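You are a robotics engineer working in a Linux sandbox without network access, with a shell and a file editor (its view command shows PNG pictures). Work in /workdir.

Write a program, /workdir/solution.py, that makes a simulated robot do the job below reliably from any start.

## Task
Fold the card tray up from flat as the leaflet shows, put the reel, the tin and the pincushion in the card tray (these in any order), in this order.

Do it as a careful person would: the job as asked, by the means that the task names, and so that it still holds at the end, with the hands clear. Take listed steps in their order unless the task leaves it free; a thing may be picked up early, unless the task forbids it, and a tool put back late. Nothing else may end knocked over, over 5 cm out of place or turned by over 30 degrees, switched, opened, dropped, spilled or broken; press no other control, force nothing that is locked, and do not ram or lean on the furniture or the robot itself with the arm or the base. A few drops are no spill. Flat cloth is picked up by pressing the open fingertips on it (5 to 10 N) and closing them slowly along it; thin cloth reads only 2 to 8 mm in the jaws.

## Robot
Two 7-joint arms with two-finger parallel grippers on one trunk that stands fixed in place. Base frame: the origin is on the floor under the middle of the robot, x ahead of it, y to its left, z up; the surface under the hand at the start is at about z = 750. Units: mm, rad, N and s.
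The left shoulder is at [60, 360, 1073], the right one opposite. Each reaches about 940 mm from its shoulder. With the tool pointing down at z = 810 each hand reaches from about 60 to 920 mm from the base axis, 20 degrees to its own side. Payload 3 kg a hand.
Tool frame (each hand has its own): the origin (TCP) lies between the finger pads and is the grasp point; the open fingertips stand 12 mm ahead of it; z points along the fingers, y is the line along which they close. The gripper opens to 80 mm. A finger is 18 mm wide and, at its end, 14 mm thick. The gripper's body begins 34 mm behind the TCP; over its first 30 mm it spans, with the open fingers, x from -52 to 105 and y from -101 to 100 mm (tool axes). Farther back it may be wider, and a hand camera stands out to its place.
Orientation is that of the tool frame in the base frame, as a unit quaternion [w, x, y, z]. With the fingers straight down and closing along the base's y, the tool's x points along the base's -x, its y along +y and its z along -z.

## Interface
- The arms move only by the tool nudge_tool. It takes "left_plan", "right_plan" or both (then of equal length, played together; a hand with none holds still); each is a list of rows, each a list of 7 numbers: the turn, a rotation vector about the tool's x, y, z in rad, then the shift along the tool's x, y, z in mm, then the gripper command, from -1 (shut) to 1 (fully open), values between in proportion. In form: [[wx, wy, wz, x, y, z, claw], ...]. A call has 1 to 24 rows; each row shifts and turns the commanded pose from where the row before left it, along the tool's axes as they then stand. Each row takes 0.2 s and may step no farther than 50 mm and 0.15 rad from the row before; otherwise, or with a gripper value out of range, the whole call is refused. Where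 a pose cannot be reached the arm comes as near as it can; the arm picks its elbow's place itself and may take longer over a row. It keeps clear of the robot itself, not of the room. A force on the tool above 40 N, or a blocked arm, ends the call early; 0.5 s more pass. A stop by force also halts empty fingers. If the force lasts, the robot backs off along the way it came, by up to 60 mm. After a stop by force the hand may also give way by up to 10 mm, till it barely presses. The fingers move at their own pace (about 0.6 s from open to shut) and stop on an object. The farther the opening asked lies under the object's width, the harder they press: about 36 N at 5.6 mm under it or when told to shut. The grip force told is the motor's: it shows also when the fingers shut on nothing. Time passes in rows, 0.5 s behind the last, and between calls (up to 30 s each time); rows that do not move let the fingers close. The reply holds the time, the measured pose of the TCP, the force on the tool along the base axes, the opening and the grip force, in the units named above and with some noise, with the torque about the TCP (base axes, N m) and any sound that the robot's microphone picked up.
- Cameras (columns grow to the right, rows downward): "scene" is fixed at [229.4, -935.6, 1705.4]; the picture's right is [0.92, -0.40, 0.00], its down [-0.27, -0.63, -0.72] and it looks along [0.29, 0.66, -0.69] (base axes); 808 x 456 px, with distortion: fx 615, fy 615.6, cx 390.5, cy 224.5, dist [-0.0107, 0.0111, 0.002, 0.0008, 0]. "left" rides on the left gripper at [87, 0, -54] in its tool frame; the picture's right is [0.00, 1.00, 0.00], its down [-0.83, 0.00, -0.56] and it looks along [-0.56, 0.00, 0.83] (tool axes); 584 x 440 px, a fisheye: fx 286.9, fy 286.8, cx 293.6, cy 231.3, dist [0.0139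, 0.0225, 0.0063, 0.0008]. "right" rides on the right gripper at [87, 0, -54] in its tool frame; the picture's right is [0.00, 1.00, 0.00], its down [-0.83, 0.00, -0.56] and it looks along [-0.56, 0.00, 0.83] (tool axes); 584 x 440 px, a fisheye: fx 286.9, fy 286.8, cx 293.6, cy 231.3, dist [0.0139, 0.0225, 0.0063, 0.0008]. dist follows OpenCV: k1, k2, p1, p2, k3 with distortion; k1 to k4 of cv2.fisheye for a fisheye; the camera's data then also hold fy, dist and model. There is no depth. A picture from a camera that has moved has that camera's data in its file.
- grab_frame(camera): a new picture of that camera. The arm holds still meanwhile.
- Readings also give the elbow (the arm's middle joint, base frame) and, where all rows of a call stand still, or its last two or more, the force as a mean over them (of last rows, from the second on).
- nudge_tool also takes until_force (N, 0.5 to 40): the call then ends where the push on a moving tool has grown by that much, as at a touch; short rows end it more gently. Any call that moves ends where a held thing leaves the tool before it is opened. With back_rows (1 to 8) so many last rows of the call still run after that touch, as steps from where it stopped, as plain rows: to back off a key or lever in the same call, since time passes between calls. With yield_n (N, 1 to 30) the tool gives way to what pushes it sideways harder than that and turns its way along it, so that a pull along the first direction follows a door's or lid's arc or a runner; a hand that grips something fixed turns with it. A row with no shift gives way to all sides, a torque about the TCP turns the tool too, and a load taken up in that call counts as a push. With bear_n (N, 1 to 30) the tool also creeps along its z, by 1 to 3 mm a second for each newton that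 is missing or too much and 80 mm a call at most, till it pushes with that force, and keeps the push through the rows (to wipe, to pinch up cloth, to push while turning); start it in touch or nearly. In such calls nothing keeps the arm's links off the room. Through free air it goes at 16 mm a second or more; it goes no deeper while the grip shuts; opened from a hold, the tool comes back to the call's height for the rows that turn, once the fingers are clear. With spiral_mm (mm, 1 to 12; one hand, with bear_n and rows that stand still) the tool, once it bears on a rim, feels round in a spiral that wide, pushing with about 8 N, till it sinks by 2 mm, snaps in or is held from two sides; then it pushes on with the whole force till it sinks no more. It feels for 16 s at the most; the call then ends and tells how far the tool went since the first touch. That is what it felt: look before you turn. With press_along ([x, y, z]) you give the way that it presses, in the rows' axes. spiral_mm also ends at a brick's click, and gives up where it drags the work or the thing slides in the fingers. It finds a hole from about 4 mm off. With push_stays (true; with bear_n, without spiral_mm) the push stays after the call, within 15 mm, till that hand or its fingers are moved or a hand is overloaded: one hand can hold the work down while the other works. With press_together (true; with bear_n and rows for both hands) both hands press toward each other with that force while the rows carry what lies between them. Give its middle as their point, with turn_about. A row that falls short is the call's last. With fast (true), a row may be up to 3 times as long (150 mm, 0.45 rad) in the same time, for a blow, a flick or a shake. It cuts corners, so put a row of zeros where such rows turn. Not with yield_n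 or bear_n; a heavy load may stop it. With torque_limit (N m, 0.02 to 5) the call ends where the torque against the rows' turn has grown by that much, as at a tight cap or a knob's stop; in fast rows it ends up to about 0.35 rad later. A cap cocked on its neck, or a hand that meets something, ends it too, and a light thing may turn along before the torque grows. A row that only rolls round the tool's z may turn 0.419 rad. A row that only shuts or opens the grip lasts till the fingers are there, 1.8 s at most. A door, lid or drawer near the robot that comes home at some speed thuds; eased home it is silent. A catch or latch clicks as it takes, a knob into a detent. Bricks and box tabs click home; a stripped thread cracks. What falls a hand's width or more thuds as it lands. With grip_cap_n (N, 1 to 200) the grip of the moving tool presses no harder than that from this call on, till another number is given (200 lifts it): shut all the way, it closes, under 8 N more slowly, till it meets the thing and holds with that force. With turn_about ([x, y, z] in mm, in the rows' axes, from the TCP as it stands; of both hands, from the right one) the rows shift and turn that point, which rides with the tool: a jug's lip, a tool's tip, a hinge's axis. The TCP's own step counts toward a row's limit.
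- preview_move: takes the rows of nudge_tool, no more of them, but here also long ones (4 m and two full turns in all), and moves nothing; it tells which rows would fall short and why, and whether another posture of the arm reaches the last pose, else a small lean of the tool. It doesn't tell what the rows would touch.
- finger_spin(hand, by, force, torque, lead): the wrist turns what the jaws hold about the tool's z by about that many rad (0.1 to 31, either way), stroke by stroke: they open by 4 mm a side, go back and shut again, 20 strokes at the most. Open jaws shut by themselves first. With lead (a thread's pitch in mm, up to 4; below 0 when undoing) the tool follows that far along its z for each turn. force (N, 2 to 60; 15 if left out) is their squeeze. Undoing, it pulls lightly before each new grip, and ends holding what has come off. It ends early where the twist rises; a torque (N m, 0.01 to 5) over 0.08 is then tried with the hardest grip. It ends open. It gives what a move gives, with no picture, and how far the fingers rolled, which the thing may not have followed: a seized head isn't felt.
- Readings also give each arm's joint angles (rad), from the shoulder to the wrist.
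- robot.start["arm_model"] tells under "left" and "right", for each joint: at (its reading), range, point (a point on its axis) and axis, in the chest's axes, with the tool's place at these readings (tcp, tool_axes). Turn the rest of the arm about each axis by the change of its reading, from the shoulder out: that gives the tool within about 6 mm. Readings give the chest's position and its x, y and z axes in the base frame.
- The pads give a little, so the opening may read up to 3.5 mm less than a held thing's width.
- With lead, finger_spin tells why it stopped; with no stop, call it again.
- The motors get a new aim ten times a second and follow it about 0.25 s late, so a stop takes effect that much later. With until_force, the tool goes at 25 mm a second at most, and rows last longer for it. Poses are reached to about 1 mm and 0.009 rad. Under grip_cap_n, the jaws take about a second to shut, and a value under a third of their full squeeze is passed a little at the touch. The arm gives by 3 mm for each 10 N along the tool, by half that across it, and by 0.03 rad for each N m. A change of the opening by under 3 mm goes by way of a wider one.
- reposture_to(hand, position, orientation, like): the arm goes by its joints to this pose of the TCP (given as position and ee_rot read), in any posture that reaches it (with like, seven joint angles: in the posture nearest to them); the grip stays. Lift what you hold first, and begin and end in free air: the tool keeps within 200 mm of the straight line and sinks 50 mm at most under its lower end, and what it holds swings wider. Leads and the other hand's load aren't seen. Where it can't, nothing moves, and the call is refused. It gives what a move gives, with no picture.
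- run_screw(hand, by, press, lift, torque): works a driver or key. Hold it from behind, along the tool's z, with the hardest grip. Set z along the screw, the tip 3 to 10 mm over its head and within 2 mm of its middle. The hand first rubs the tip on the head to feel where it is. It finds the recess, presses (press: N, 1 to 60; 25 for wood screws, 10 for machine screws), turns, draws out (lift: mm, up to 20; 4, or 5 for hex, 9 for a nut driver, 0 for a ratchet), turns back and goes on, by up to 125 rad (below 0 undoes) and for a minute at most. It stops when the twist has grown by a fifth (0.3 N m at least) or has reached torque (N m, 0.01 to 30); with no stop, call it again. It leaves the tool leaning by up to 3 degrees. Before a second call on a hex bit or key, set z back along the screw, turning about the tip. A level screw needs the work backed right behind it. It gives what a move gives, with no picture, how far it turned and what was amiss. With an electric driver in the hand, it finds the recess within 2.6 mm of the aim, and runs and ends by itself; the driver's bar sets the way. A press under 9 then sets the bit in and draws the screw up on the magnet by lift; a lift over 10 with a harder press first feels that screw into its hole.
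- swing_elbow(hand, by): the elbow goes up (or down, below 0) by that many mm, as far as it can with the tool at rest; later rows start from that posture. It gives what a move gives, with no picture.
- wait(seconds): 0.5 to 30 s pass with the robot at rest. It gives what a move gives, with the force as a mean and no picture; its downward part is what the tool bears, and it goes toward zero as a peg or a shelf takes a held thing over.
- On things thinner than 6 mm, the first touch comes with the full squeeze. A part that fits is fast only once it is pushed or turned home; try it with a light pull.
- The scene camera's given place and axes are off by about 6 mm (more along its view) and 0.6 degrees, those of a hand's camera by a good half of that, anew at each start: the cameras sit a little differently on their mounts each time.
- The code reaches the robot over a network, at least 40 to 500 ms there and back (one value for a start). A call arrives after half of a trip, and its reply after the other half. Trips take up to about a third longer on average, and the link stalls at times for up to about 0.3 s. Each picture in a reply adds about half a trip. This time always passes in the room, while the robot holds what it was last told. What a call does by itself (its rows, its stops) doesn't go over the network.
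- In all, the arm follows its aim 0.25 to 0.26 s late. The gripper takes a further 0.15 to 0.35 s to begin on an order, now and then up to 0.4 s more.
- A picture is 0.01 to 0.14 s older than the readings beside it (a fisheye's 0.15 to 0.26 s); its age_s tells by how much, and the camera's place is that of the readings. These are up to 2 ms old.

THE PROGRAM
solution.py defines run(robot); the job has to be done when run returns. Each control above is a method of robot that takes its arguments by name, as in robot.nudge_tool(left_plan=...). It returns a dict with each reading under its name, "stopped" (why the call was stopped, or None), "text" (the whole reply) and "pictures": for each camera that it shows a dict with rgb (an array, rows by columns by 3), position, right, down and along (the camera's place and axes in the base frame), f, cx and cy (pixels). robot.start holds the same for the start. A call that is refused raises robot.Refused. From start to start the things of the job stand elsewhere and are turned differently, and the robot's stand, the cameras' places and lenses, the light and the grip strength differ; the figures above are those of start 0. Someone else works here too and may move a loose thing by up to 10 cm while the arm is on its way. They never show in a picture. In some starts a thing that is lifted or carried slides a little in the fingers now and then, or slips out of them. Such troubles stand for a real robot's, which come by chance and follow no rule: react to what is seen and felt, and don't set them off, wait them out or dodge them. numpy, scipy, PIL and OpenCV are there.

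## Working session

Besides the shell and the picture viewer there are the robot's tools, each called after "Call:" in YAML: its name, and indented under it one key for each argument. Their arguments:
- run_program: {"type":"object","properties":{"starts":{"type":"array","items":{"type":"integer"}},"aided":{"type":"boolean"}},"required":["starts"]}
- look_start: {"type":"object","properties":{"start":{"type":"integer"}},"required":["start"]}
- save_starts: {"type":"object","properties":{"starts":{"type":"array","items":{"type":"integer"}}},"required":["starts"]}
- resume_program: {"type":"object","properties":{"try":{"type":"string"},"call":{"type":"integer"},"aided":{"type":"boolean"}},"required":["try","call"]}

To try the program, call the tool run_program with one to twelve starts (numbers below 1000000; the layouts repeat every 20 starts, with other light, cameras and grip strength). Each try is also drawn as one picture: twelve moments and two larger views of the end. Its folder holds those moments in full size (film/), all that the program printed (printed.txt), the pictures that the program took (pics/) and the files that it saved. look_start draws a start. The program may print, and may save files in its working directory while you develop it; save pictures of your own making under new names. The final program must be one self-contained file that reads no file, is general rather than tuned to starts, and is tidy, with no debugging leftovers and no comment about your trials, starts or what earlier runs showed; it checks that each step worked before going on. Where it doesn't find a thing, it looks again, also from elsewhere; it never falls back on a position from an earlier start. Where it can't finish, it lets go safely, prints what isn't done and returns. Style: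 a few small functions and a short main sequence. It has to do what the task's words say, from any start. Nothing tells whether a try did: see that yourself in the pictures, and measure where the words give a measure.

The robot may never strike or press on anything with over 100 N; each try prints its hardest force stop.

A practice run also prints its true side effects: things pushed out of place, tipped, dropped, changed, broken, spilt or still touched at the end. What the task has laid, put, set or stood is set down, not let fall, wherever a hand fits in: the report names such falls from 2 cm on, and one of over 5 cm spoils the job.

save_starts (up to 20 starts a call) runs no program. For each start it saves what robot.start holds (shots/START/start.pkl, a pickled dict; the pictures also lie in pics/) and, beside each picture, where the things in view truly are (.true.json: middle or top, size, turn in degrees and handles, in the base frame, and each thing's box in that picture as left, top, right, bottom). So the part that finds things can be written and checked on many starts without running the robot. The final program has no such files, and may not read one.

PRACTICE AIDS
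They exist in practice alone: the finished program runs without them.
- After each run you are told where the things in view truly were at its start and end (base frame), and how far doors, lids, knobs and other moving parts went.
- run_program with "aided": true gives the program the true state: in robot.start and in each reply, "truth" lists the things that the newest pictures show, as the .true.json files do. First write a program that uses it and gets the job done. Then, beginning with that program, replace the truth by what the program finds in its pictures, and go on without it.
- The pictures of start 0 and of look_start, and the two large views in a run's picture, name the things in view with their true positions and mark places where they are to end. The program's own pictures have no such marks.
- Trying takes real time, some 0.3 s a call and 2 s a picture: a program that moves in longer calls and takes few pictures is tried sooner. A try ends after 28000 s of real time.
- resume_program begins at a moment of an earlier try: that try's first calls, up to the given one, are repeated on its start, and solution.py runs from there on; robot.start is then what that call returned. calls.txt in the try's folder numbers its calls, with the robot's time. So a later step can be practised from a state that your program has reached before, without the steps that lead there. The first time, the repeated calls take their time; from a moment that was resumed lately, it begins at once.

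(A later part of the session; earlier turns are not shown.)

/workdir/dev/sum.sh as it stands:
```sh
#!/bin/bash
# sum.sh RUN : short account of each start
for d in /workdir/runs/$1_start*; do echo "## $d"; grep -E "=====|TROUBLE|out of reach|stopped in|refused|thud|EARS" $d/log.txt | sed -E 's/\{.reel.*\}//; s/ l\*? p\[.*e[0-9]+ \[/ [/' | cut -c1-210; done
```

Call:
run_program:
  starts: [19,12,13,1]
  aided: true

```text
start 19: the program ran to its end; ended at 701 s after 389 calls; force stops 1, the hardest at 40 N; side effects: none; picture: runs/050_start19/film.png
truly, at the start (base frame, mm): card tray middle [469.0, 57.0, 751.0], turned -71.0 degrees; reel middle [433.0, -280.0, 774.0], turned 157.0 degrees; card tray inside top [473.0, 59.0, 753.0], turned -71.0 degrees; tin middle [354.0, -244.0, 764.0], turned -71.0 degrees; pincushion middle [462.0, 339.0, 767.0], turned 63.0 degrees; card tray left back ear middle [513.0, 216.0, 751.0], turned to 0.0 degrees (shut 90.0, open 0.0); card tray back wall middle [559.0, 89.0, 751.0], turned to 0.0 degrees (shut 90.0, open 0.0); card tray left outer wall middle [423.0, 187.0, 751.0], turned to 0.0 degrees (shut 90.0, open 0.0); card tray left wall top middle [413.0, 218.0, 751.0], turned to 0.0 degrees (shut 90.0, open 0.0); card tray left inner wall middle [402.0, 248.0, 751.0], turned to 0.0 degrees (shut 90.0, open 0.0); card tray right inner wall middle [535.0, -133.0, 751.0], turned to 0.0 degrees (shut 90.0, open 0.0); leaflet middle [748.0, 42.0, 883.0], turned -92.0 degrees; card tray right wall top middle [525.0, -103.0, 751.0], turned to 0.0 degrees (shut 90.0, open 0.0); card tray left front ear middle [335.0, 154.0, 751.0], turned to 0.0 degrees (shut 90.0, open 0.0); card tray right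 outer wall middle [514.0, -72.0, 751.0], turned to 0.0 degrees (shut 90.0, open 0.0); card tray front wall middle [378.0, 26.0, 751.0], turned to 0.0 degrees (shut 90.0, open 0.0)
truly, at the end (base frame, mm): card tray middle [410.0, -76.0, 752.0], turned -42.0 degrees; reel middle [435.0, -384.0, 774.0], turned 157.0 degrees; card tray inside top [413.0, -73.0, 753.0], turned -42.0 degrees; tin middle [405.0, -474.0, 764.0], turned -71.0 degrees; pincushion middle [481.0, 362.0, 767.0], turned 63.0 degrees; card tray left back ear middle [356.0, 35.0, 785.0], turned to 71.0 degrees (shut 90.0, open 0.0); card tray right wall top middle [517.0, -173.0, 800.0], turned to 35.2 degrees (shut 90.0, open 0.0); card tray right inner wall middle [498.0, -156.0, 814.0], turned to 71.1 degrees (shut 90.0, open 0.0); card tray back wall middle [460.0, -21.0, 780.0], turned to 75.7 degrees (shut 90.0, open 0.0); card tray right outer wall middle [504.0, -161.0, 774.0], turned to 51.3 degrees (shut 90.0, open 0.0); card tray right front ear middle [461.0, -182.0, 786.0], turned to 82.0 degrees (shut 90.0, open 0.0); card tray right back ear middle [520.0, -115.0, 786.0], turned to 84.2 degrees (shut 90.0, open 0.0); card tray left front ear middle [299.0, -36.0, 786.0], turned to 80.8 degrees (shut 90.0, open 0.0); card tray left outer wall middle [308.0, 16.0, 752.0], turned to -0.0 degrees (shut 90.0, open 0.0); card tray left wall top middle [284.0, 38.0, 751.0], turned to 0.0 degrees (shut 90.0, open 0.0); card tray front wall middle [361.0, -131.0, 780.0], turned to 76.0 degrees (shut 90.0, open 0.0)
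truly, parts that move: card tray left back ear turns from 90 (shut) to 0 (open) degrees: 0 at the start, -3.6 to 148.6 on the way, 71 at the end; card tray back wall turns from 90 (shut) to 0 (open) degrees: 0 at the start, 0 to 138.2 on the way, 75.7 at the end; card tray left outer wall turns from 90 (shut) to 0 (open) degrees: 0 at the start, -0.1 to 2.6 on the way, -0 at the end; card tray left wall top turns from 90 (shut) to 0 (open) degrees: 0 at the start, 0 to 0 on the way, 0 at the end; card tray left inner wall turns from 90 (shut) to 0 (open) degrees: 0 at the start, 0 to 0 on the way, 0 at the end; card tray right inner wall turns from 90 (shut) to 0 (open) degrees: 0 at the start, 0 to 129.1 on the way, 71.1 at the end; card tray right wall top turns from 90 (shut) to 0 (open) degrees: 0 at the start, 0 to 62.2 on the way, 35.2 at the end; card tray left front ear turns from 90 (shut) to 0 (open) degrees: 0 at the start, -6.5 to 159.4 on the way, 80.8 at the end
close_end: the tabs have not clicked
close_end: the flap has slipped off the fingers
close_end: the flap has slipped off the fingers
close_end: the flap has slipped off the fingers
close_end: the flap has slipped off the fingers
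close_end: the flap has slipped off the fingers
Not done: the tray is not folded; the reel is not in the tray; the tin is not in the tray; the pincushion is not in the tray

start 12: the program ran to its end; ended at 725 s after 426 calls; force stops 2, the hardest at 40 N; side effects: none; picture: runs/050_start12/film.png
truly, at the start (base frame, mm): card tray middle [468.0, -33.0, 751.0], turned -118.0 degrees; reel middle [388.0, -329.0, 774.0], turned 157.0 degrees; card tray inside top [472.0, -34.0, 753.0], turned -118.0 degrees; tin middle [591.0, -314.0, 764.0], turned -74.0 degrees; pincushion middle [503.0, 308.0, 767.0], turned 132.0 degrees; leaflet middle [755.0, 85.0, 883.0], turned -90.0 degrees; card tray left wall top middle [548.0, 118.0, 751.0], turned to 0.0 degrees (shut 90.0, open 0.0); card tray left outer wall middle [533.0, 89.0, 751.0], turned to 0.0 degrees (shut 90.0, open 0.0); card tray left inner wall middle [563.0, 146.0, 751.0], turned to 0.0 degrees (shut 90.0, open 0.0); card tray left back ear middle [615.0, 42.0, 751.0], turned to 0.0 degrees (shut 90.0, open 0.0); card tray left front ear middle [448.0, 131.0, 751.0], turned to 0.0 degrees (shut 90.0, open 0.0); card tray right back ear middle [489.0, -196.0, 751.0], turned to 0.0 degrees (shut 90.0, open 0.0); card tray back wall middle [553.0, -77.0, 751.0], turned to 0.0 degrees (shut 90.0, open 0.0); card tray front wall middle [384.0, 12.0, 751.0], turned to 0.0 degrees (shut 90.0, open 0.0); card tray right wall top middle [389.0, -183.0, 751.0], turned to 0.0 degrees (shut 90.0, open 0.0); card tray right inner wall middle [374.0, -211.0, 751.0], turned to 0.0 degrees (shut 90.0, open 0.0)
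truly, at the end (base frame, mm): card tray middle [407.0, 71.0, 751.0], turned -120.0 degrees; reel middle [480.0, -398.0, 774.0], turned 156.0 degrees; card tray inside top [411.0, 69.0, 753.0], turned -120.0 degrees; tin middle [591.0, -314.0, 764.0], turned -74.0 degrees; pincushion middle [415.0, 373.0, 767.0], turned 132.0 degrees; card tray left wall top middle [460.0, 162.0, 810.0], turned to 86.7 degrees (shut 90.0, open 0.0); card tray right inner wall middle [309.0, -98.0, 777.0], turned to 16.8 degrees (shut 90.0, open 0.0); card tray left front ear middle [428.0, 181.0, 779.0], turned to 89.6 degrees (shut 90.0, open 0.0); card tray left inner wall middle [458.0, 159.0, 781.0], turned to 92.6 degrees (shut 90.0, open 0.0); card tray left outer wall middle [462.0, 165.0, 781.0], turned to 89.5 degrees (shut 90.0, open 0.0); card tray front wall middle [350.0, 105.0, 781.0], turned to 90.0 degrees (shut 90.0, open 0.0); card tray right wall top middle [322.0, -75.0, 759.0], turned to 11.3 degrees (shut 90.0, open 0.0); card tray left back ear middle [494.0, 142.0, 782.0], turned to 89.5 degrees (shut 90.0, open 0.0); card tray right back ear middle [385.0, -48.0, 782.0], turned to 72.1 degrees (shut 90.0, open 0.0); card tray right outer wall middle [338.0, -47.0, 755.0], turned to 6.7 degrees (shut 90.0, open 0.0); card tray right front ear middle [321.0, -4.0, 779.0], turned to 82.4 degrees (shut 90.0, open 0.0)
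truly, parts that move: card tray left wall top turns from 90 (shut) to 0 (open) degrees: 0 at the start, 0 to 91.4 on the way, 86.7 at the end; card tray left outer wall turns from 90 (shut) to 0 (open) degrees: 0 at the start, 0 to 90.4 on the way, 89.5 at the end; card tray left inner wall turns from 90 (shut) to 0 (open) degrees: 0 at the start, 0 to 111.3 on the way, 92.6 at the end; card tray left back ear turns from 90 (shut) to 0 (open) degrees: 0 at the start, -6.7 to 152.9 on the way, 89.5 at the end; card tray left front ear turns from 90 (shut) to 0 (open) degrees: 0 at the start, -8.3 to 152.7 on the way, 89.6 at the end; card tray right back ear turns from 90 (shut) to 0 (open) degrees: 0 at the start, -6.7 to 149.9 on the way, 72.1 at the end; card tray back wall turns from 90 (shut) to 0 (open) degrees: 0 at the start, 0 to 140.2 on the way, 84.5 at the end; card tray front wall turns from 90 (shut) to 0 (open) degrees: 0 at the start, 0 to 141.2 on the way, 90 at the end
set_aside: the reel is not in the jaws
close_end: the flap is not between the fingers
close_end: the flap has slipped off the fingers
close_end: the flap has slipped off the fingers
close_end: the flap has slipped off the fingers
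close_end: the flap has slipped off the fingers
close_end: the flap has slipped off the fingers
Not done: the tray is not folded; the reel is not in the tray; the tin is not in the tray; the pincushion is not in the tray

start 13: the program ran to its end; ended at 592 s after 345 calls; force stops 1, the hardest at 40 N; side effects: none; picture: runs/050_start13/film.png
truly, at the start (base frame, mm): card tray middle [444.0, 48.0, 751.0], turned 64.0 degrees; reel middle [675.0, -218.0, 774.0], turned 3.0 degrees; card tray inside top [441.0, 50.0, 753.0], turned 64.0 degrees; tin middle [483.0, -351.0, 764.0], turned -84.0 degrees; pincushion middle [602.0, 391.0, 767.0], turned 97.0 degrees; card tray right inner wall middle [533.0, 229.0, 751.0], turned to 0.0 degrees (shut 90.0, open 0.0); card tray left front ear middle [470.0, -114.0, 751.0], turned to 0.0 degrees (shut 90.0, open 0.0); card tray right wall top middle [519.0, 201.0, 751.0], turned to 0.0 degrees (shut 90.0, open 0.0); card tray right outer wall middle [505.0, 171.0, 751.0], turned to 0.0 degrees (shut 90.0, open 0.0); card tray left inner wall middle [356.0, -133.0, 751.0], turned to 0.0 degrees (shut 90.0, open 0.0); card tray left wall top middle [370.0, -105.0, 751.0], turned to 0.0 degrees (shut 90.0, open 0.0); card tray left outer wall middle [384.0, -76.0, 751.0], turned to 0.0 degrees (shut 90.0, open 0.0); card tray right front ear middle [588.0, 128.0, 751.0], turned to 0.0 degrees (shut 90.0, open 0.0); card tray right back ear middle [419.0, 210.0, 751.0], turned to 0.0 degrees (shut 90.0, open 0.0); leaflet middle [771.0, 93.0, 883.0], turned -91.0 degrees; card tray front wall middle [530.0, 6.0, 751.0], turned to 0.0 degrees (shut 90.0, open 0.0)
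truly, at the end (base frame, mm): card tray middle [437.0, 61.0, 751.0], turned 53.0 degrees; reel middle [436.0, 62.0, 777.0], turned 6.0 degrees; card tray inside top [434.0, 64.0, 753.0], turned 53.0 degrees; tin middle [403.0, 17.0, 767.0], turned -81.0 degrees; pincushion middle [469.0, 106.0, 770.0], turned 89.0 degrees; card tray left wall top middle [373.0, -23.0, 810.0], turned to 78.8 degrees (shut 90.0, open 0.0); card tray right wall top middle [500.0, 145.0, 810.0], turned to 78.9 degrees (shut 90.0, open 0.0); card tray back wall middle [383.0, 101.0, 781.0], turned to 89.7 degrees (shut 90.0, open 0.0); card tray front wall middle [492.0, 20.0, 781.0], turned to 85.0 degrees (shut 90.0, open 0.0); card tray left inner wall middle [376.0, -20.0, 782.0], turned to 100.3 degrees (shut 90.0, open 0.0); card tray right inner wall middle [498.0, 142.0, 782.0], turned to 100.3 degrees (shut 90.0, open 0.0); card tray left outer wall middle [371.0, -25.0, 781.0], turned to 89.6 degrees (shut 90.0, open 0.0); card tray left front ear middle [405.0, -46.0, 782.0], turned to 89.6 degrees (shut 90.0, open 0.0); card tray right outer wall middle [502.0, 148.0, 781.0], turned to 89.6 degrees (shut 90.0, open 0.0); card tray right front ear middle [531.0, 122.0, 782.0], turned to 89.6 degrees (shut 90.0, open 0.0); card tray right back ear middle [471.0, 167.0, 779.0], turned to 89.6 degrees (shut 90.0, open 0.0)
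truly, parts that move: card tray right inner wall turns from 90 (shut) to 0 (open) degrees: 0 at the start, 0 to 125.5 on the way, 100.3 at the end; card tray left front ear turns from 90 (shut) to 0 (open) degrees: 0 at the start, -3.8 to 148.3 on the way, 89.6 at the end; card tray right wall top turns from 90 (shut) to 0 (open) degrees: 0 at the start, 0 to 80.4 on the way, 78.9 at the end; card tray right outer wall turns from 90 (shut) to 0 (open) degrees: 0 at the start, 0 to 90.6 on the way, 89.6 at the end; card tray left inner wall turns from 90 (shut) to 0 (open) degrees: 0 at the start, 0 to 130.1 on the way, 100.3 at the end; card tray left wall top turns from 90 (shut) to 0 (open) degrees: 0 at the start, 0 to 80.1 on the way, 78.8 at the end; card tray left outer wall turns from 90 (shut) to 0 (open) degrees: 0 at the start, 0 to 90.6 on the way, 89.6 at the end; card tray right front ear turns from 90 (shut) to 0 (open) degrees: 0 at the start, -3.8 to 153.1 on the way, 89.6 at the end
The tray is folded and the three things are in it.

start 1: the program ran to its end; ended at 791 s after 370 calls; force stops 2, the hardest at 42 N; side effects: none; picture: runs/050_start1/film.png
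truly, at the start (base frame, mm): card tray middle [509.0, 111.0, 751.0], turned -93.0 degrees; reel middle [375.0, -224.0, 774.0], turned 104.0 degrees; card tray inside top [513.0, 111.0, 753.0], turned -93.0 degrees; tin middle [366.0, -105.0, 764.0], turned 49.0 degrees; pincushion middle [448.0, 476.0, 767.0], turned -147.0 degrees; card tray left inner wall middle [520.0, 312.0, 751.0], turned to 0.0 degrees (shut 90.0, open 0.0); card tray left wall top middle [518.0, 280.0, 751.0], turned to 0.0 degrees (shut 90.0, open 0.0); card tray left front ear middle [422.0, 250.0, 751.0], turned to 0.0 degrees (shut 90.0, open 0.0); card tray left outer wall middle [516.0, 248.0, 751.0], turned to 0.0 degrees (shut 90.0, open 0.0); card tray left back ear middle [610.0, 240.0, 751.0], turned to 0.0 degrees (shut 90.0, open 0.0); card tray right front ear middle [407.0, -19.0, 751.0], turned to 0.0 degrees (shut 90.0, open 0.0); card tray right wall top middle [500.0, -59.0, 751.0], turned to 0.0 degrees (shut 90.0, open 0.0); card tray right inner wall middle [498.0, -91.0, 751.0], turned to 0.0 degrees (shut 90.0, open 0.0); card tray right outer wall middle [501.0, -27.0, 751.0], turned to 0.0 degrees (shut 90.0, open 0.0); card tray front wall middle [413.0, 116.0, 751.0], turned to 0.0 degrees (shut 90.0, open 0.0); card tray right back ear middle [596.0, -29.0, 751.0], turned to 0.0 degrees (shut 90.0, open 0.0)
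truly, at the end (base frame, mm): card tray middle [457.0, -57.0, 751.0], turned -48.0 degrees; reel middle [456.0, -58.0, 777.0], turned 96.0 degrees; card tray inside top [460.0, -54.0, 753.0], turned -48.0 degrees; tin middle [489.0, -97.0, 767.0], turned 51.0 degrees; pincushion middle [420.0, -18.0, 770.0], turned -145.0 degrees; card tray right wall top middle [527.0, -136.0, 810.0], turned to 88.4 degrees (shut 90.0, open 0.0); card tray left wall top middle [387.0, 22.0, 810.0], turned to 88.3 degrees (shut 90.0, open 0.0); card tray front wall middle [407.0, -102.0, 781.0], turned to 89.1 degrees (shut 90.0, open 0.0); card tray back wall middle [508.0, -11.0, 781.0], turned to 85.6 degrees (shut 90.0, open 0.0); card tray right inner wall middle [524.0, -133.0, 781.0], turned to 90.9 degrees (shut 90.0, open 0.0); card tray left inner wall middle [389.0, 19.0, 781.0], turned to 91.0 degrees (shut 90.0, open 0.0); card tray right outer wall middle [529.0, -138.0, 781.0], turned to 89.5 degrees (shut 90.0, open 0.0); card tray left outer wall middle [385.0, 24.0, 781.0], turned to 89.5 degrees (shut 90.0, open 0.0); card tray right front ear middle [499.0, -160.0, 780.0], turned to 89.6 degrees (shut 90.0, open 0.0); card tray left back ear middle [416.0, 47.0, 781.0], turned to 89.5 degrees (shut 90.0, open 0.0); card tray left front ear middle [359.0, -3.0, 780.0], turned to 89.6 degrees (shut 90.0, open 0.0)
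truly, parts that move: card tray left inner wall turns from 90 (shut) to 0 (open) degrees: 0 at the start, 0 to 104.1 on the way, 91 at the end; card tray left wall top turns from 90 (shut) to 0 (open) degrees: 0 at the start, 0 to 95.5 on the way, 88.3 at the end; card tray left front ear turns from 90 (shut) to 0 (open) degrees: 0 at the start, -6 to 156.1 on the way, 89.6 at the end; card tray left outer wall turns from 90 (shut) to 0 (open) degrees: 0 at the start, 0 to 90.4 on the way, 89.5 at the end; card tray left back ear turns from 90 (shut) to 0 (open) degrees: 0 at the start, -3.5 to 147.9 on the way, 89.5 at the end; card tray right front ear turns from 90 (shut) to 0 (open) degrees: 0 at the start, -6 to 157.2 on the way, 89.6 at the end; card tray right wall top turns from 90 (shut) to 0 (open) degrees: 0 at the start, 0 to 94.7 on the way, 88.4 at the end; card tray right inner wall turns from 90 (shut) to 0 (open) degrees: 0 at the start, 0 to 109.5 on the way, 90.9 at the end
The tray is folded and the three things are in it.
```

```bash
cd /workdir; dev/sum.sh 050; L=runs/050_start19/log.txt; n=$(grep -n "===== close_end" $L | head -1 | cut -d: -f1); sed -n "$n,+95p" $L | grep -v SHOWS | cut -c1-250
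```

```text
## /workdir/runs/050_start1
===== get_bearings [] t 0.0 {}
===== slide_blank [] t 28.9  [475. -45.] 125
===== set_aside ['reel'] t 37.5 
===== set_aside ['tin'] t 67.8 
===== crease_walls [] t 145.5 
===== crease_walls [] t 185.9 
104 clamp<crease_walls {'bear_n': 17.3, 'press_together': True} ['stopped in row 4 (right hand): the force on the tool passed its limit at 40 N (the readings are from after the stop); the commanded pose is now 
===== bend_wall ['right'] t 223.2 
===== bend_wall ['left'] t 264.9 
===== fold_ears ['right'] t 304.6 
164 fold_ears<fold_tray  ['stopped in row 18 (right hand): the force on the tool passed its limit at 42 N (the readings are from after the stop); the commanded pose is now the measured one']
   EARS [[0.64, 0.77], [0.06, 0.27]]
===== fold_ears ['left'] t 369.7 
   EARS [[0.97, 0.99], [0.67, 0.68]]
===== close_end ['right'] t 432.3 
===== close_end ['left'] t 555.0 
===== put_in ['reel'] t 649.5 
===== put_in ['tin'] t 695.6 
===== put_in ['pincushion'] t 737.9 
## /workdir/runs/050_start12
===== get_bearings [] t 0.0 {}
===== slide_blank [] t 22.8  [440.  45.] 55
===== set_aside ['pincushion'] t 29.6 
===== set_aside ['reel'] t 51.6 
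   TROUBLE the reel is not in the jaws
===== crease_walls [] t 121.0 
===== crease_walls [] t 157.7 
===== bend_wall ['left'] t 189.7 
===== bend_wall ['right'] t 223.0 
===== fold_ears ['left'] t 257.7 
   EARS [[0.68, 0.92], [0.08, 0.25]]
===== fold_ears ['right'] t 309.1 
   EARS [[0.91, 0.93], [0.73, 0.86]]
===== close_end ['left'] t 360.9 
227 touch_table<start_flap {'until_force': 2} ['stopped in row 6 (left hand): the force on the tool passed its limit at 40 N (the readings are from after the stop); the commanded pose is now the measured one']
264 tuck_flap<close_end {'grip_cap_n': 200} ['stopped in row 3 (right hand): the force on the tool passed its limit at 40 N (the readings are from after the stop); the commanded pose is now the measured one']
===== close_end ['right'] t 458.1 
   TROUBLE the flap is not between the fingers
   TROUBLE the flap has slipped off the fingers
   TROUBLE the flap has slipped off the fingers
   TROUBLE the flap has slipped off the fingers
===== set_aside ['pincushion'] t 632.1 
   TROUBLE the flap has slipped off the fingers
   TROUBLE the flap has slipped off the fingers
## /workdir/runs/050_start13
===== get_bearings [] t 0.0 {}
===== slide_blank [] t 24.3  [450.  45.] 55
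===== crease_walls [] t 61.1 
===== crease_walls [] t 94.4 
69 clamp<crease_walls {'bear_n': 17.3, 'press_together': True} ['stopped in row 3 (left hand): the force on the tool passed its limit at 40 N (the readings are from after the stop); the commanded pose is now th
===== bend_wall ['left'] t 126.6 
===== bend_wall ['right'] t 159.8 
===== fold_ears ['left'] t 194.3 
   EARS [[0.41, 0.74], [0.09, 0.34]]
===== fold_ears ['right'] t 246.7 
   EARS [[0.97, 1.0], [0.42, 0.58]]
===== close_end ['left'] t 299.4 
===== close_end ['right'] t 395.8 
===== put_in ['reel'] t 482.8 
===== put_in ['tin'] t 520.6 
===== put_in ['pincushion'] t 555.0 
## /workdir/runs/050_start19
===== get_bearings [] t 0.0 {}
===== slide_blank [] t 25.7  [430. -45.] 125
===== set_aside ['reel'] t 28.1 
===== set_aside ['pincushion'] t 54.1 
===== crease_walls [] t 118.0 
===== crease_walls [] t 156.8 
===== bend_wall ['right'] t 193.8 
===== bend_wall ['left'] t 230.2 
===== fold_ears ['right'] t 266.1 
   EARS [[0.7, 0.86], [0.15, 0.23]]
===== fold_ears ['left'] t 322.3 
   EARS [[0.95, 0.93], [0.74, 0.75]]
===== close_end ['right'] t 375.3 
250 tuck_flap<close_end {'bear_n': 27} ['stopped in row 5 (left hand): the force on the tool passed its limit at 40 N (the readings are from after the stop); the commanded pose is now the measured one']
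   TROUBLE the tabs have not clicked
   TROUBLE the flap has slipped off the fingers
   TROUBLE the flap has slipped off the fingers
===== set_aside ['tin'] t 568.9 
   TROUBLE the flap has slipped off the fingers
   TROUBLE the flap has slipped off the fingers
   TROUBLE the flap has slipped off the fingers
===== close_end ['right'] t 375.3 {'reel': array([ 434., -384.]), 'tin': array([ 348., -244.]), 'pincushion': array([475.8, 349.7])}
204 travel<look  l p[ 266.  -224.5  230.2] F[ 0.7 -0.4  0.2] w0.0 e644 | r* p[  0.1   0.2 200.7] F[ 1.1 -0.5 -0.2] w79.9 e644 
205 grab<look  l p[ 266.1 -224.5  230.3] F[-0.4  1.  -0.6] w0.0 e644 | r* p[  0.2   0.3 200.6] F[-0.  -0.5 -0.3] w79.9 e644 
206 LOOK right BW=70 FW=77 LBE=78 LFE=85 RBE=84 RFE=81
   FIT 15 [412.3 -64.5] 129.2 0.64  err [0.1 0.8] 0.2
207 travel<hold_wall  l* p[ 78.3 -74.8 129.5] F[ 0.9  0.5 -0.2] w60.2 e627 | r* p[-250.6   -1.7  137.8] F[0.4 0.2 0.3] w0.0 e615 
208 reposture left [0.35, 0.15, 0.36, 2.46, -0.11, 0.54, -0.09] -> [0.7, 0.14, 0.03, 2.47, -0.01, 0.54, -0.16] err [ 0.2 -0.4  0.3] dt 1.5  
209 hold_wall<close_end  l* p[ 80.3 -72.9  84.5] F[-0.1  0.8 -0.4] w60.2 e609 | r p[-250.5   -1.4  137.7] F[ 0.6 -1.   0.4] w0.0 e615 
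210 lower<hold_wall {'until_force': 8} l* p[ 77.8 -66.9  31.4] F[ 0.6  0.1 -1.2] w60.2 e583 | r p[-250.7   -1.5  137.5] F[-0.   0.8 -0.2] w0.0 e615 
211 hold_wall<close_end  l* p[ 77.8 -67.   32.3] F[0.  0.  2.7] w2.7 e582 | r p[-250.7   -1.4  137.6] F[ 0.  -0.3  0.2] w0.0 e615 
212 keep_down<hold_wall {'bear_n': 14, 'push_stays': True} l* p[ 77.8 -67.   32.2] F[ 5.7  0.1 17.2] w2.7 e582 | r p[-250.5   -1.3  137.7] F[-0.1 -0.2  0.5] w0.0 e615 
213 start_flap<close_end  l p[ 77.7 -67.   32.2] F[ 5.4  1.7 15.3] w2.7 e582 | r* p[-252.    -1.6   70. ] F[-0.8  0.3  0.3] w0.0 e586 
214 lower<start_flap {'until_force': 8} l p[ 77.5 -67.   32.2] F[ 3.9 -1.  14. ] w2.7 e582 | r* p[-249.     0.7   16. ] F[-0.6  0.7  0.1] w0.0 e556 
215 touch_table<start_flap {'until_force': 2} l p[ 77.5 -67.   32.1] F[ 1.4 -0.4 11.4] w2.7 e582 | r* p[-249.5    0.7   12.4] F[ 0.2  0.2 -0.4] w0.0 e557 
216 press<start_flap {'bear_n': 6} l p[ 77.4 -66.8  32.1] F[ 3.9  0.  13.9] w2.7 e582 | r* p[-241.4    0.7   13.1] F[-5.8 -0.5 -0.7] w0.0 e555 
217 press<start_flap {'bear_n': 9} l p[ 77.8 -67.   32. ] F[ 5.4  0.1 11.3] w2.7 e582 | r* p[-237.1    1.2   34.8] F[-8.4  2.6  1.3] w0.0 e569 
218 press<start_flap {'bear_n': 9} l p[ 77.9 -67.1  32. ] F[ 5.1 -0.2 15.2] w2.7 e581 | r* p[-226.     1.1   52.6] F[-6.6  1.   3.5] w0.0 e581 
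219 press<start_flap {'bear_n': 9} l p[ 77.8 -67.2  31.9] F[ 4.2 -0.1 11.3] w2.7 e581 | r* p[-210.5    1.    64.9] F[-5.1  2.5  5.6] w0.0 e593 
220 start_flap<close_end  l p[ 77.7 -67.2  31.9] F[ 4.  -0.6 14.6] w2.7 e581 | r* p[-253.5   -0.9   33.3] F[0.5 0.6 1. ] w0.0 e563 
221 raise_flap<close_end  l p[ 77.6 -67.2  31.8] F[ 2.4 -0.3 13.4] w2.7 e580 | r* p[-240.7    0.9   15.7] F[-0.  -0.6  0.6] w0.0 e558 
222 raise_flap<close_end  l p[ 77.5 -67.   31.7] F[ 3.  -0.6 10.3] w2.7 e580 | r* p[-118.    -0.3  113.3] F[-1.6 -0.4  2. ] w0.0 e619 
223 raise_flap<close_end  l p[ 77.4 -66.9  31.6] F[ 3.7 -0.4 16.5] w2.7 e580 | r* p[-86.4   1.4 112.9] F[-1.1 -0.5  1.1] w0.0 e623 
224 raise_flap<close_end  l p[ 77.3 -66.9  31.6] F[ 1.6 -1.  11.1] w2.7 e580 | r* p[-111.7    0.7   84.8] F[-0.9 -1.3  1.8] w60.1 e600 
225 raise_flap<close_end  l p[ 77.3 -66.9  31.5] F[ 2.6 -0.7 14.4] w2.7 e580 | r* p[-96.5   0.1  72.5] F[ 1.  -0.3  2.6] w47.5 e594 
226 draw_walls_in<close_end  l* p[ 77.9 -66.6  26.3] F[ 0.1 -0.3  0.4] w39.7 e579 | r p[-96.9   0.   72.4] F[-0.   0.4  3.5] w47.5 e594 
227 rise<draw_walls_in  l* p[ 77.4 -67.2  88.5] F[ 1.  -1.2 -0.6] w39.7 e610 | r p[-97.1   0.1  72.3] F[ 0.3 -0.6  2.1] w47.2 e593 
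228 draw_walls_in<close_end  l* p[107.8   1.7  80.3] F[ 0.6 -0.1  0.1] w79.7 e616 | r p[-97.2  -0.1  72.3] F[ 0.  -0.8  1.6] w47.2 e594 
229 draw_walls_in<close_end {'bear_n': 7} l* p[106.6   0.8  73.8] F[ 1.2 -1.8  7. ] w79.3 e616 | r p[-97.2  -0.1  72.3] F[-0.4  0.2  2.9] w47.2 e594 
230 draw_walls_in<close_end  l* p[107.1   0.4  72.9] F[ 0.5 -1.7  8.2] w69.9 e613 | r p[-97.2  -0.1  72.3] F[-0.7 -1.2  1.3] w47.2 e594 
231 keep_down<draw_walls_in {'bear_n': 10, 'push_stays': True} l* p[107.1   0.4  72.8] F[ 2.2 -1.  10.3] w70.0 e613 | r p[-97.2  -0.   72.3] F[ 0.4 -0.5  1.7] w47.2 e594 
232 draw_walls_in<close_end  l* p[107.6   0.6  71.2] F[-0.3 -0.9  8.4] w59.6 e615 | r p[-97.1  -0.1  72.3] F[ 0.8 -0.8  1.8] w47.2 e594 
233 keep_down<draw_walls_in {'bear_n': 10, 'push_stays': True} l* p[107.7   0.7  71.2] F[ 0.7 -0.4 11. ] w59.3 e615 | r p[-97.1  -0.1  72.3] F[ 0.4 -0.7  2.5] w47.2 e594 
234 draw_walls_in<close_end  l* p[108.    1.1  69.8] F[ 0.4 -0.6  6.7] w48.0 e610 | r p[-97.1  -0.1  72.3] F[ 0.6 -0.1  1.6] w47.2 e594 
235 keep_down<draw_walls_in {'bear_n': 10, 'push_stays': True} l* p[107.9   1.1  69.6] F[ 0.5 -1.2  9.5] w47.4 e612 | r p[-97.2  -0.   72.3] F[0.  0.2 2.8] w47.2 e594 
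236 tuck_flap<close_end  l p[107.9   1.1  69.6] F[ 0.3 -1.  10.4] w47.4 e612 | r* p[-95.8  -0.7  63. ] F[ 0.8 -0.4  1.9] w42.2 e594 
237 tuck_flap<close_end  l p[107.9   1.1  69.6] F[ 1.4  0.  10.3] w47.3 e612 | r* p[-96.7   1.2  55.6] F[-0.6  1.1  2.1] w34.3 e596 
238 tuck_flap<close_end  l p[107.7   1.2  69.4] F[-0.4 -0.5  8.3] w48.1 e612 | r* p[-98.6   1.3  48.1] F[3.8 1.  2.1] w24.5 e593 
239 tuck_flap<close_end  l p[107.9   1.5  68.9] F[ 3.1  2.7 10.8] w48.1 e612 | r* p[-105.     1.8   45.6] F[-4.3 -1.   1.6] w12.0 e592 
240 tuck_flap<close_end {'grip_cap_n': 200} l p[107.9   1.5  68.9] F[ 2.2  2.7 10.9] w47.7 e612 | r* p[-106.1    1.6   45.5] F[-6.1  0.2  2.4] w10.4 e592 
241 tuck_flap<close_end {'grip_cap_n': 9} l p[107.9   1.4  68.9] F[ 2.7  2.5 11.1] w47.5 e612 | r* p[-106.4    1.6   45.4] F[-7.3  0.7  2.2] w9.3 e592 
242 tuck_flap<close_end {'bear_n': 10} l p[107.9   1.4  68.9] F[ 2.5  1.7 10.6] w47.5 e612 | r* p[-106.7    1.6   45.1] F[-5.8  2.   9. ] w8.6 e590 
243 tuck_flap<close_end {'bear_n': 19} l p[107.9   1.4  68.9] F[2.4 1.1 9.5] w47.5 e612 | r* p[-106.7    1.6   44.7] F[-5.3  6.8 18.5] w8.6 e594 
244 tuck_flap<close_end {'bear_n': 27} l p[107.6   0.9  68.9] F[ 0.5 -0.   9.8] w48.2 e613 | r* p[-106.3    0.1   38. ] F[-5.5  1.5 18.1] w8.7 e586 
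245 tuck_flap<close_end {'bear_n': 2} l p[107.8   0.8  68.8] F[ 2.2 -0.2  9.6] w48.1 e611 | r* p[-106.     1.3   37.9] F[-6.6 -0.7  1.4] w8.7 e587 
246 tuck_flap<close_end {'grip_cap_n': 200} l p[107.9   0.8  68.8] F[ 1.1  0.  10.1] w48.1 e611 | r* p[-106.     1.4   37.9] F[-6.3 -1.2  2.9] w8.7 e587 
247 tuck_flap<close_end {'grip_cap_n': 9} l p[107.9   0.8  68.8] F[ 0.7 -1.  10.2] w48.3 e611 | r* p[-106.     1.4   37.9] F[-4.7  0.5  2.7] w8.7 e587 
248 tuck_flap<close_end {'bear_n': 10} l p[107.9   0.8  68.8] F[ 0.2 -0.  10.3] w48.3 e611 | r* p[-105.9    1.3   37.9] F[-4.5  3.5  9.3] w8.7 e587 
249 tuck_flap<close_end {'bear_n': 19} l p[107.9   0.8  68.8] F[ 0.8  0.  10. ] w48.3 e611 | r* p[-105.9    1.3   37.8] F[-3.7  4.5 17.6] w8.7 e587 
250 tuck_flap<close_end {'bear_n': 27} l p[107.9   0.6  69. ] F[ 0.8 -0.6  1.6] w48.3 e611 | r* p[-105.9    0.5   33.5] F[-1.1 -1.5  0.1] w8.7 e584 ['stopped in row 5 (left hand): the force on the tool passed its limit at 40 N (the readings are from 
251 keep_down<tuck_flap {'bear_n': 10, 'push_stays': True} l* p[107.    0.7  68.8] F[ 1.4 -0.5  9.5] w48.2 e613 | r p[-105.9    0.5   33.7] F[-0.8 -0.8 -0.7] w8.7 e584 
252 tuck_flap<close_end {'bear_n': 27} l p[107.    0.7  68.8] F[ 2.3 -0.5  9.2] w48.1 e610 | r* p[-105.8    0.1   33.3] F[-0.9  7.8 17.6] w8.7 e584 
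253 tuck_flap<close_end {'bear_n': 2} l p[106.9   0.7  68.8] F[ 2.1 -0.4  9.5] w48.1 e613 | r* p[-105.8   -0.    33.3] F[-4.9  1.4  2.5] w8.7 e584 
254 tuck_flap<close_end {'grip_cap_n': 200} l p[106.9   0.5  68.9] F[1.3 1.1 9.4] w48.1 e613 | r* p[-105.8   -0.    33.3] F[-4.   0.5  1.8] w8.7 e584 
255 tuck_flap<close_end {'grip_cap_n': 9} l p[106.9   0.5  68.9] F[ 1.8 -0.   9.6] w48.1 e613 | r* p[-105.8   -0.1   33.3] F[-5.2  1.8  1.5] w8.7 e584 
256 tuck_flap<close_end {'bear_n': 10} l p[106.9   0.5  68.9] F[1.8 0.7 8.8] w47.9 e612 | r* p[-105.7   -0.4   33.1] F[-1.2  3.8 10.3] w8.7 e584 
257 tuck_flap<close_end {'bear_n': 19} l p[106.9   0.5  68.9] F[1.  0.4 8.8] w47.9 e611 | r* p[-105.7   -0.5   32.9] F[-2.8  3.8 16.4] w8.7 e584 
258 tuck_flap<close_end {'bear_n': 27} l p[106.9   0.5  68.9] F[ 0.4 -0.5  8.4] w47.9 e611 | r* p[-105.6   -1.5   29.4] F[-2.6  8.6 27.3] w8.7 e582 
259 tuck_flap<close_end {'bear_n': 2} l p[106.9   0.5  68.8] F[0.9 1.3 9.6] w47.9 e611 | r* p[-105.6   -1.3   29.5] F[-4.1 -0.7  1.1] w8.7 e582 
260 tuck_flap<close_end {'grip_cap_n': 200} l p[107.    0.5  68.8] F[0.8 1.7 9.4] w47.9 e611 | r* p[-105.5   -1.2   29.5] F[-3.5  0.3  1.3] w8.7 e582 
261 tuck_flap<close_end {'grip_cap_n': 9} l p[107.    0.5  68.8] F[1.  1.1 9. ] w47.9 e611 | r* p[-105.5   -1.2   29.5] F[-4.3 -0.6  2.1] w8.7 e582 
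262 tuck_flap<close_end {'bear_n': 10} l p[107.    0.5  68.8] F[ 0.3  0.9 10.1] w47.9 e611 | r* p[-105.4   -1.3   29.5] F[-3.1  1.5 10.1] w8.7 e582 
263 tuck_flap<close_end {'bear_n': 19} l p[107.1   0.4  68.8] F[0.1 1.1 9.5] w47.9 e612 | r* p[-105.4   -1.3   29.5] F[-3.1  4.1 17.7] w8.7 e582 
264 tuck_flap<close_end {'bear_n': 27} l p[107.1   0.4  68.8] F[0.6 0.6 8.8] w47.9 e612 | r* p[-105.4   -1.4   29.4] F[-3.3  7.8 27.7] w8.7 e583 
265 tuck_flap<close_end {'bear_n': 2} l p[107.1   0.3  68.8] F[1.  0.2 8.5] w47.9 e613 | r* p[-105.3   -1.3   29.4] F[-3.2 -1.   0.6] w8.7 e580 
266 tuck_flap<close_end {'grip_cap_n': 200} l p[107.1   0.3  68.8] F[ 0.7  1.1 10.3] w47.9 e613 | r* p[-105.3   -1.3   29.4] F[-4.7 -1.5  2.5] w8.7 e580 
267 tuck_flap<close_end {'grip_cap_n': 9} l p[107.1   0.3  68.8] F[ 0.7  1.9 10.2] w47.9 e613 | r* p[-105.3   -1.3   29.4] F[-4.1 -1.3  2. ] w8.7 e580 
268 tuck_flap<close_end {'bear_n': 10} l p[107.1   0.3  68.8] F[1.9 0.9 9.9] w47.9 e613 | r* p[-105.3   -1.3   29.4] F[-2.2  0.9 10. ] w8.7 e580 
269 tuck_flap<close_end {'bear_n': 19} l p[107.1   0.3  68.8] F[ 2.   1.5 10. ] w47.9 e610 | r* p[-105.3   -1.3   29.4] F[-1.   5.4 17.3] w8.7 e580 
270 tuck_flap<close_end {'bear_n': 27} l p[107.1   0.3  68.8] F[ 0.9 -0.1  9.5] w47.9 e610 | r* p[-105.3   -1.4   29.3] F[-3.2  8.  27.5] w9.1 e580 
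271 tuck_flap<close_end {'bear_n': 2} l p[106.6   0.4  68.8] F[2.3 0.2 9.8] w47.7 e610 | r* p[-105.2   -1.3   29.3] F[-4.6 -0.7  2.3] w9.1 e580 
   TROUBLE the tabs have not clicked
272 let_go<let_go_safely {'grip_cap_n': 200} l p[106.6   0.4  68.8] F[1.8 0.3 9.7] w47.7 e610 | r* p[-105.7   -0.9   29.9] F[ 0.5 -1.8  3.7] w29.0 e580 
273 rise<let_go  l p[105.7   0.3  68.2] F[-0.8  1.2 10.1] w47.6 e611 | r* p[-105.2   -0.3  140.2] F[ 0.6 -0.4  0.7] w29.0 e634 
274 let_go<let_go_safely {'grip_cap_n': 200} l* p[105.4   0.2  72.8] F[ 0.1  0.7 15.8] w66.7 e613 | r p[-105.1   -0.7  140.2] F[-0.9  0.6 -0.3] w29.0 e629 
275 rise<let_go  l* p[106.4   0.8 135.3] F[ 0.4  0.  -0.2] w67.5 e638 | r p[-105.5   -0.8  140. ] F[-0.5  0.4  0.4] w29.0 e629 
276 travel<look  l* p[ 269.1 -225.3  228.9] F[0.  0.5 0.3] w67.5 e645 | r* p[ -0.3  -1.6 199.3] F[-0.4 -0.6 -0.6] w79.5 e645 
277 grab<look  l p[ 269.1 -225.2  228.9] F[-0.4  0.6 -0.8] w67.5 e645 | r* p[ -0.6  -1.6 199.2] F[0.6 0.1 0.2] w79.5 e645 
278 LOOK right BW=75 FW=77 LBE=71 LFE=80 RBE=84 RFE=82 RIW=72 ROW=50 RWT=35
   FIT 15 [414.9 -67.7] 129.6 0.45  err [ 0.3 -0.1] 0.6
279 travel<hold_wall  l* p[ 76.8 -71.3 130.8] F[-0.2 -0.4 -0.5] w60.4 e625 | r* p[-250.1    0.4  135. ] F[ 0.4  0.2 -0.2] w0.3 e614 
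280 reposture right [0.49, 0.24, -0.3, 2.31, 0.13, 0.61, -0.59] -> [0.18, 0.22, 0.01, 2.32, -0.01, 0.6, -0.49] err [-0.5 -0.3 -0.3] dt 1.5  
281 hold_wall<close_end  l* p[ 76.3 -73.8  85.1] F[0.4 0.2 0. ] w60.4 e609 | r p[-249.9    0.3  137. ] F[ 0.8 -0.6 -0.1] w0.3 e613 
282 lower<hold_wall {'until_force': 8} l* p[ 75.9 -69.3  32.7] F[ 0.3 -0.5  0. ] w60.4 e579 | r p[-250.2    0.4  136.9] F[-0.7 -0.6 -0.7] w0.3 e613 
283 hold_wall<close_end  l* p[ 75.9 -69.3  33.1] F[-0.2  0.3  1.4] w2.6 e579 | r p[-250.2    0.4  136.9] F[-0.3  1.2  0.7] w0.3 e613 
284 keep_down<hold_wall {'bear_n': 14, 'push_stays': True} l* p[ 75.7 -69.4  33. ] F[ 3.2  0.4 13.2] w2.6 e579 | r p[-250.     0.5  137. ] F[ 0.5 -0.5  0.2] w0.3 e613 
285 start_flap<close_end  l p[ 75.6 -69.4  33. ] F[ 3.5 -1.1 15.2] w2.6 e579 | r* p[-248.7    0.2   69.1] F[ 0.6 -0.   1.6] w0.3 e586 
286 lower<start_flap {'until_force': 8} l p[ 75.4 -69.3  32.9] F[ 1.5 -0.4 15.4] w2.6 e579 | r* p[-249.6   -0.    17.6] F[-0.5 -1.  -0.2] w0.3 e557 
287 touch_table<start_flap {'until_force': 2} l p[ 75.4 -69.3  32.9] F[ 1.1 -0.9 15.1] w2.6 e579 | r* p[-251.8    0.7   12.3] F[0.2 0.5 0.4] w0.3 e554 
288 press<start_flap {'bear_n': 6} l p[ 75.3 -69.2  32.9] F[ 2.5 -0.1 12.8] w2.6 e579 | r* p[-241.7   -0.4   14.4] F[-3.1  0.6  4.2] w0.3 e557 
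289 press<start_flap {'bear_n': 9} l p[ 75.3 -69.2  32.8] F[ 2.2  0.1 11.9] w2.6 e579 | r* p[-216.3    0.2   31.1] F[ 0.6 -0.6  0.7] w0.3 e572 
```

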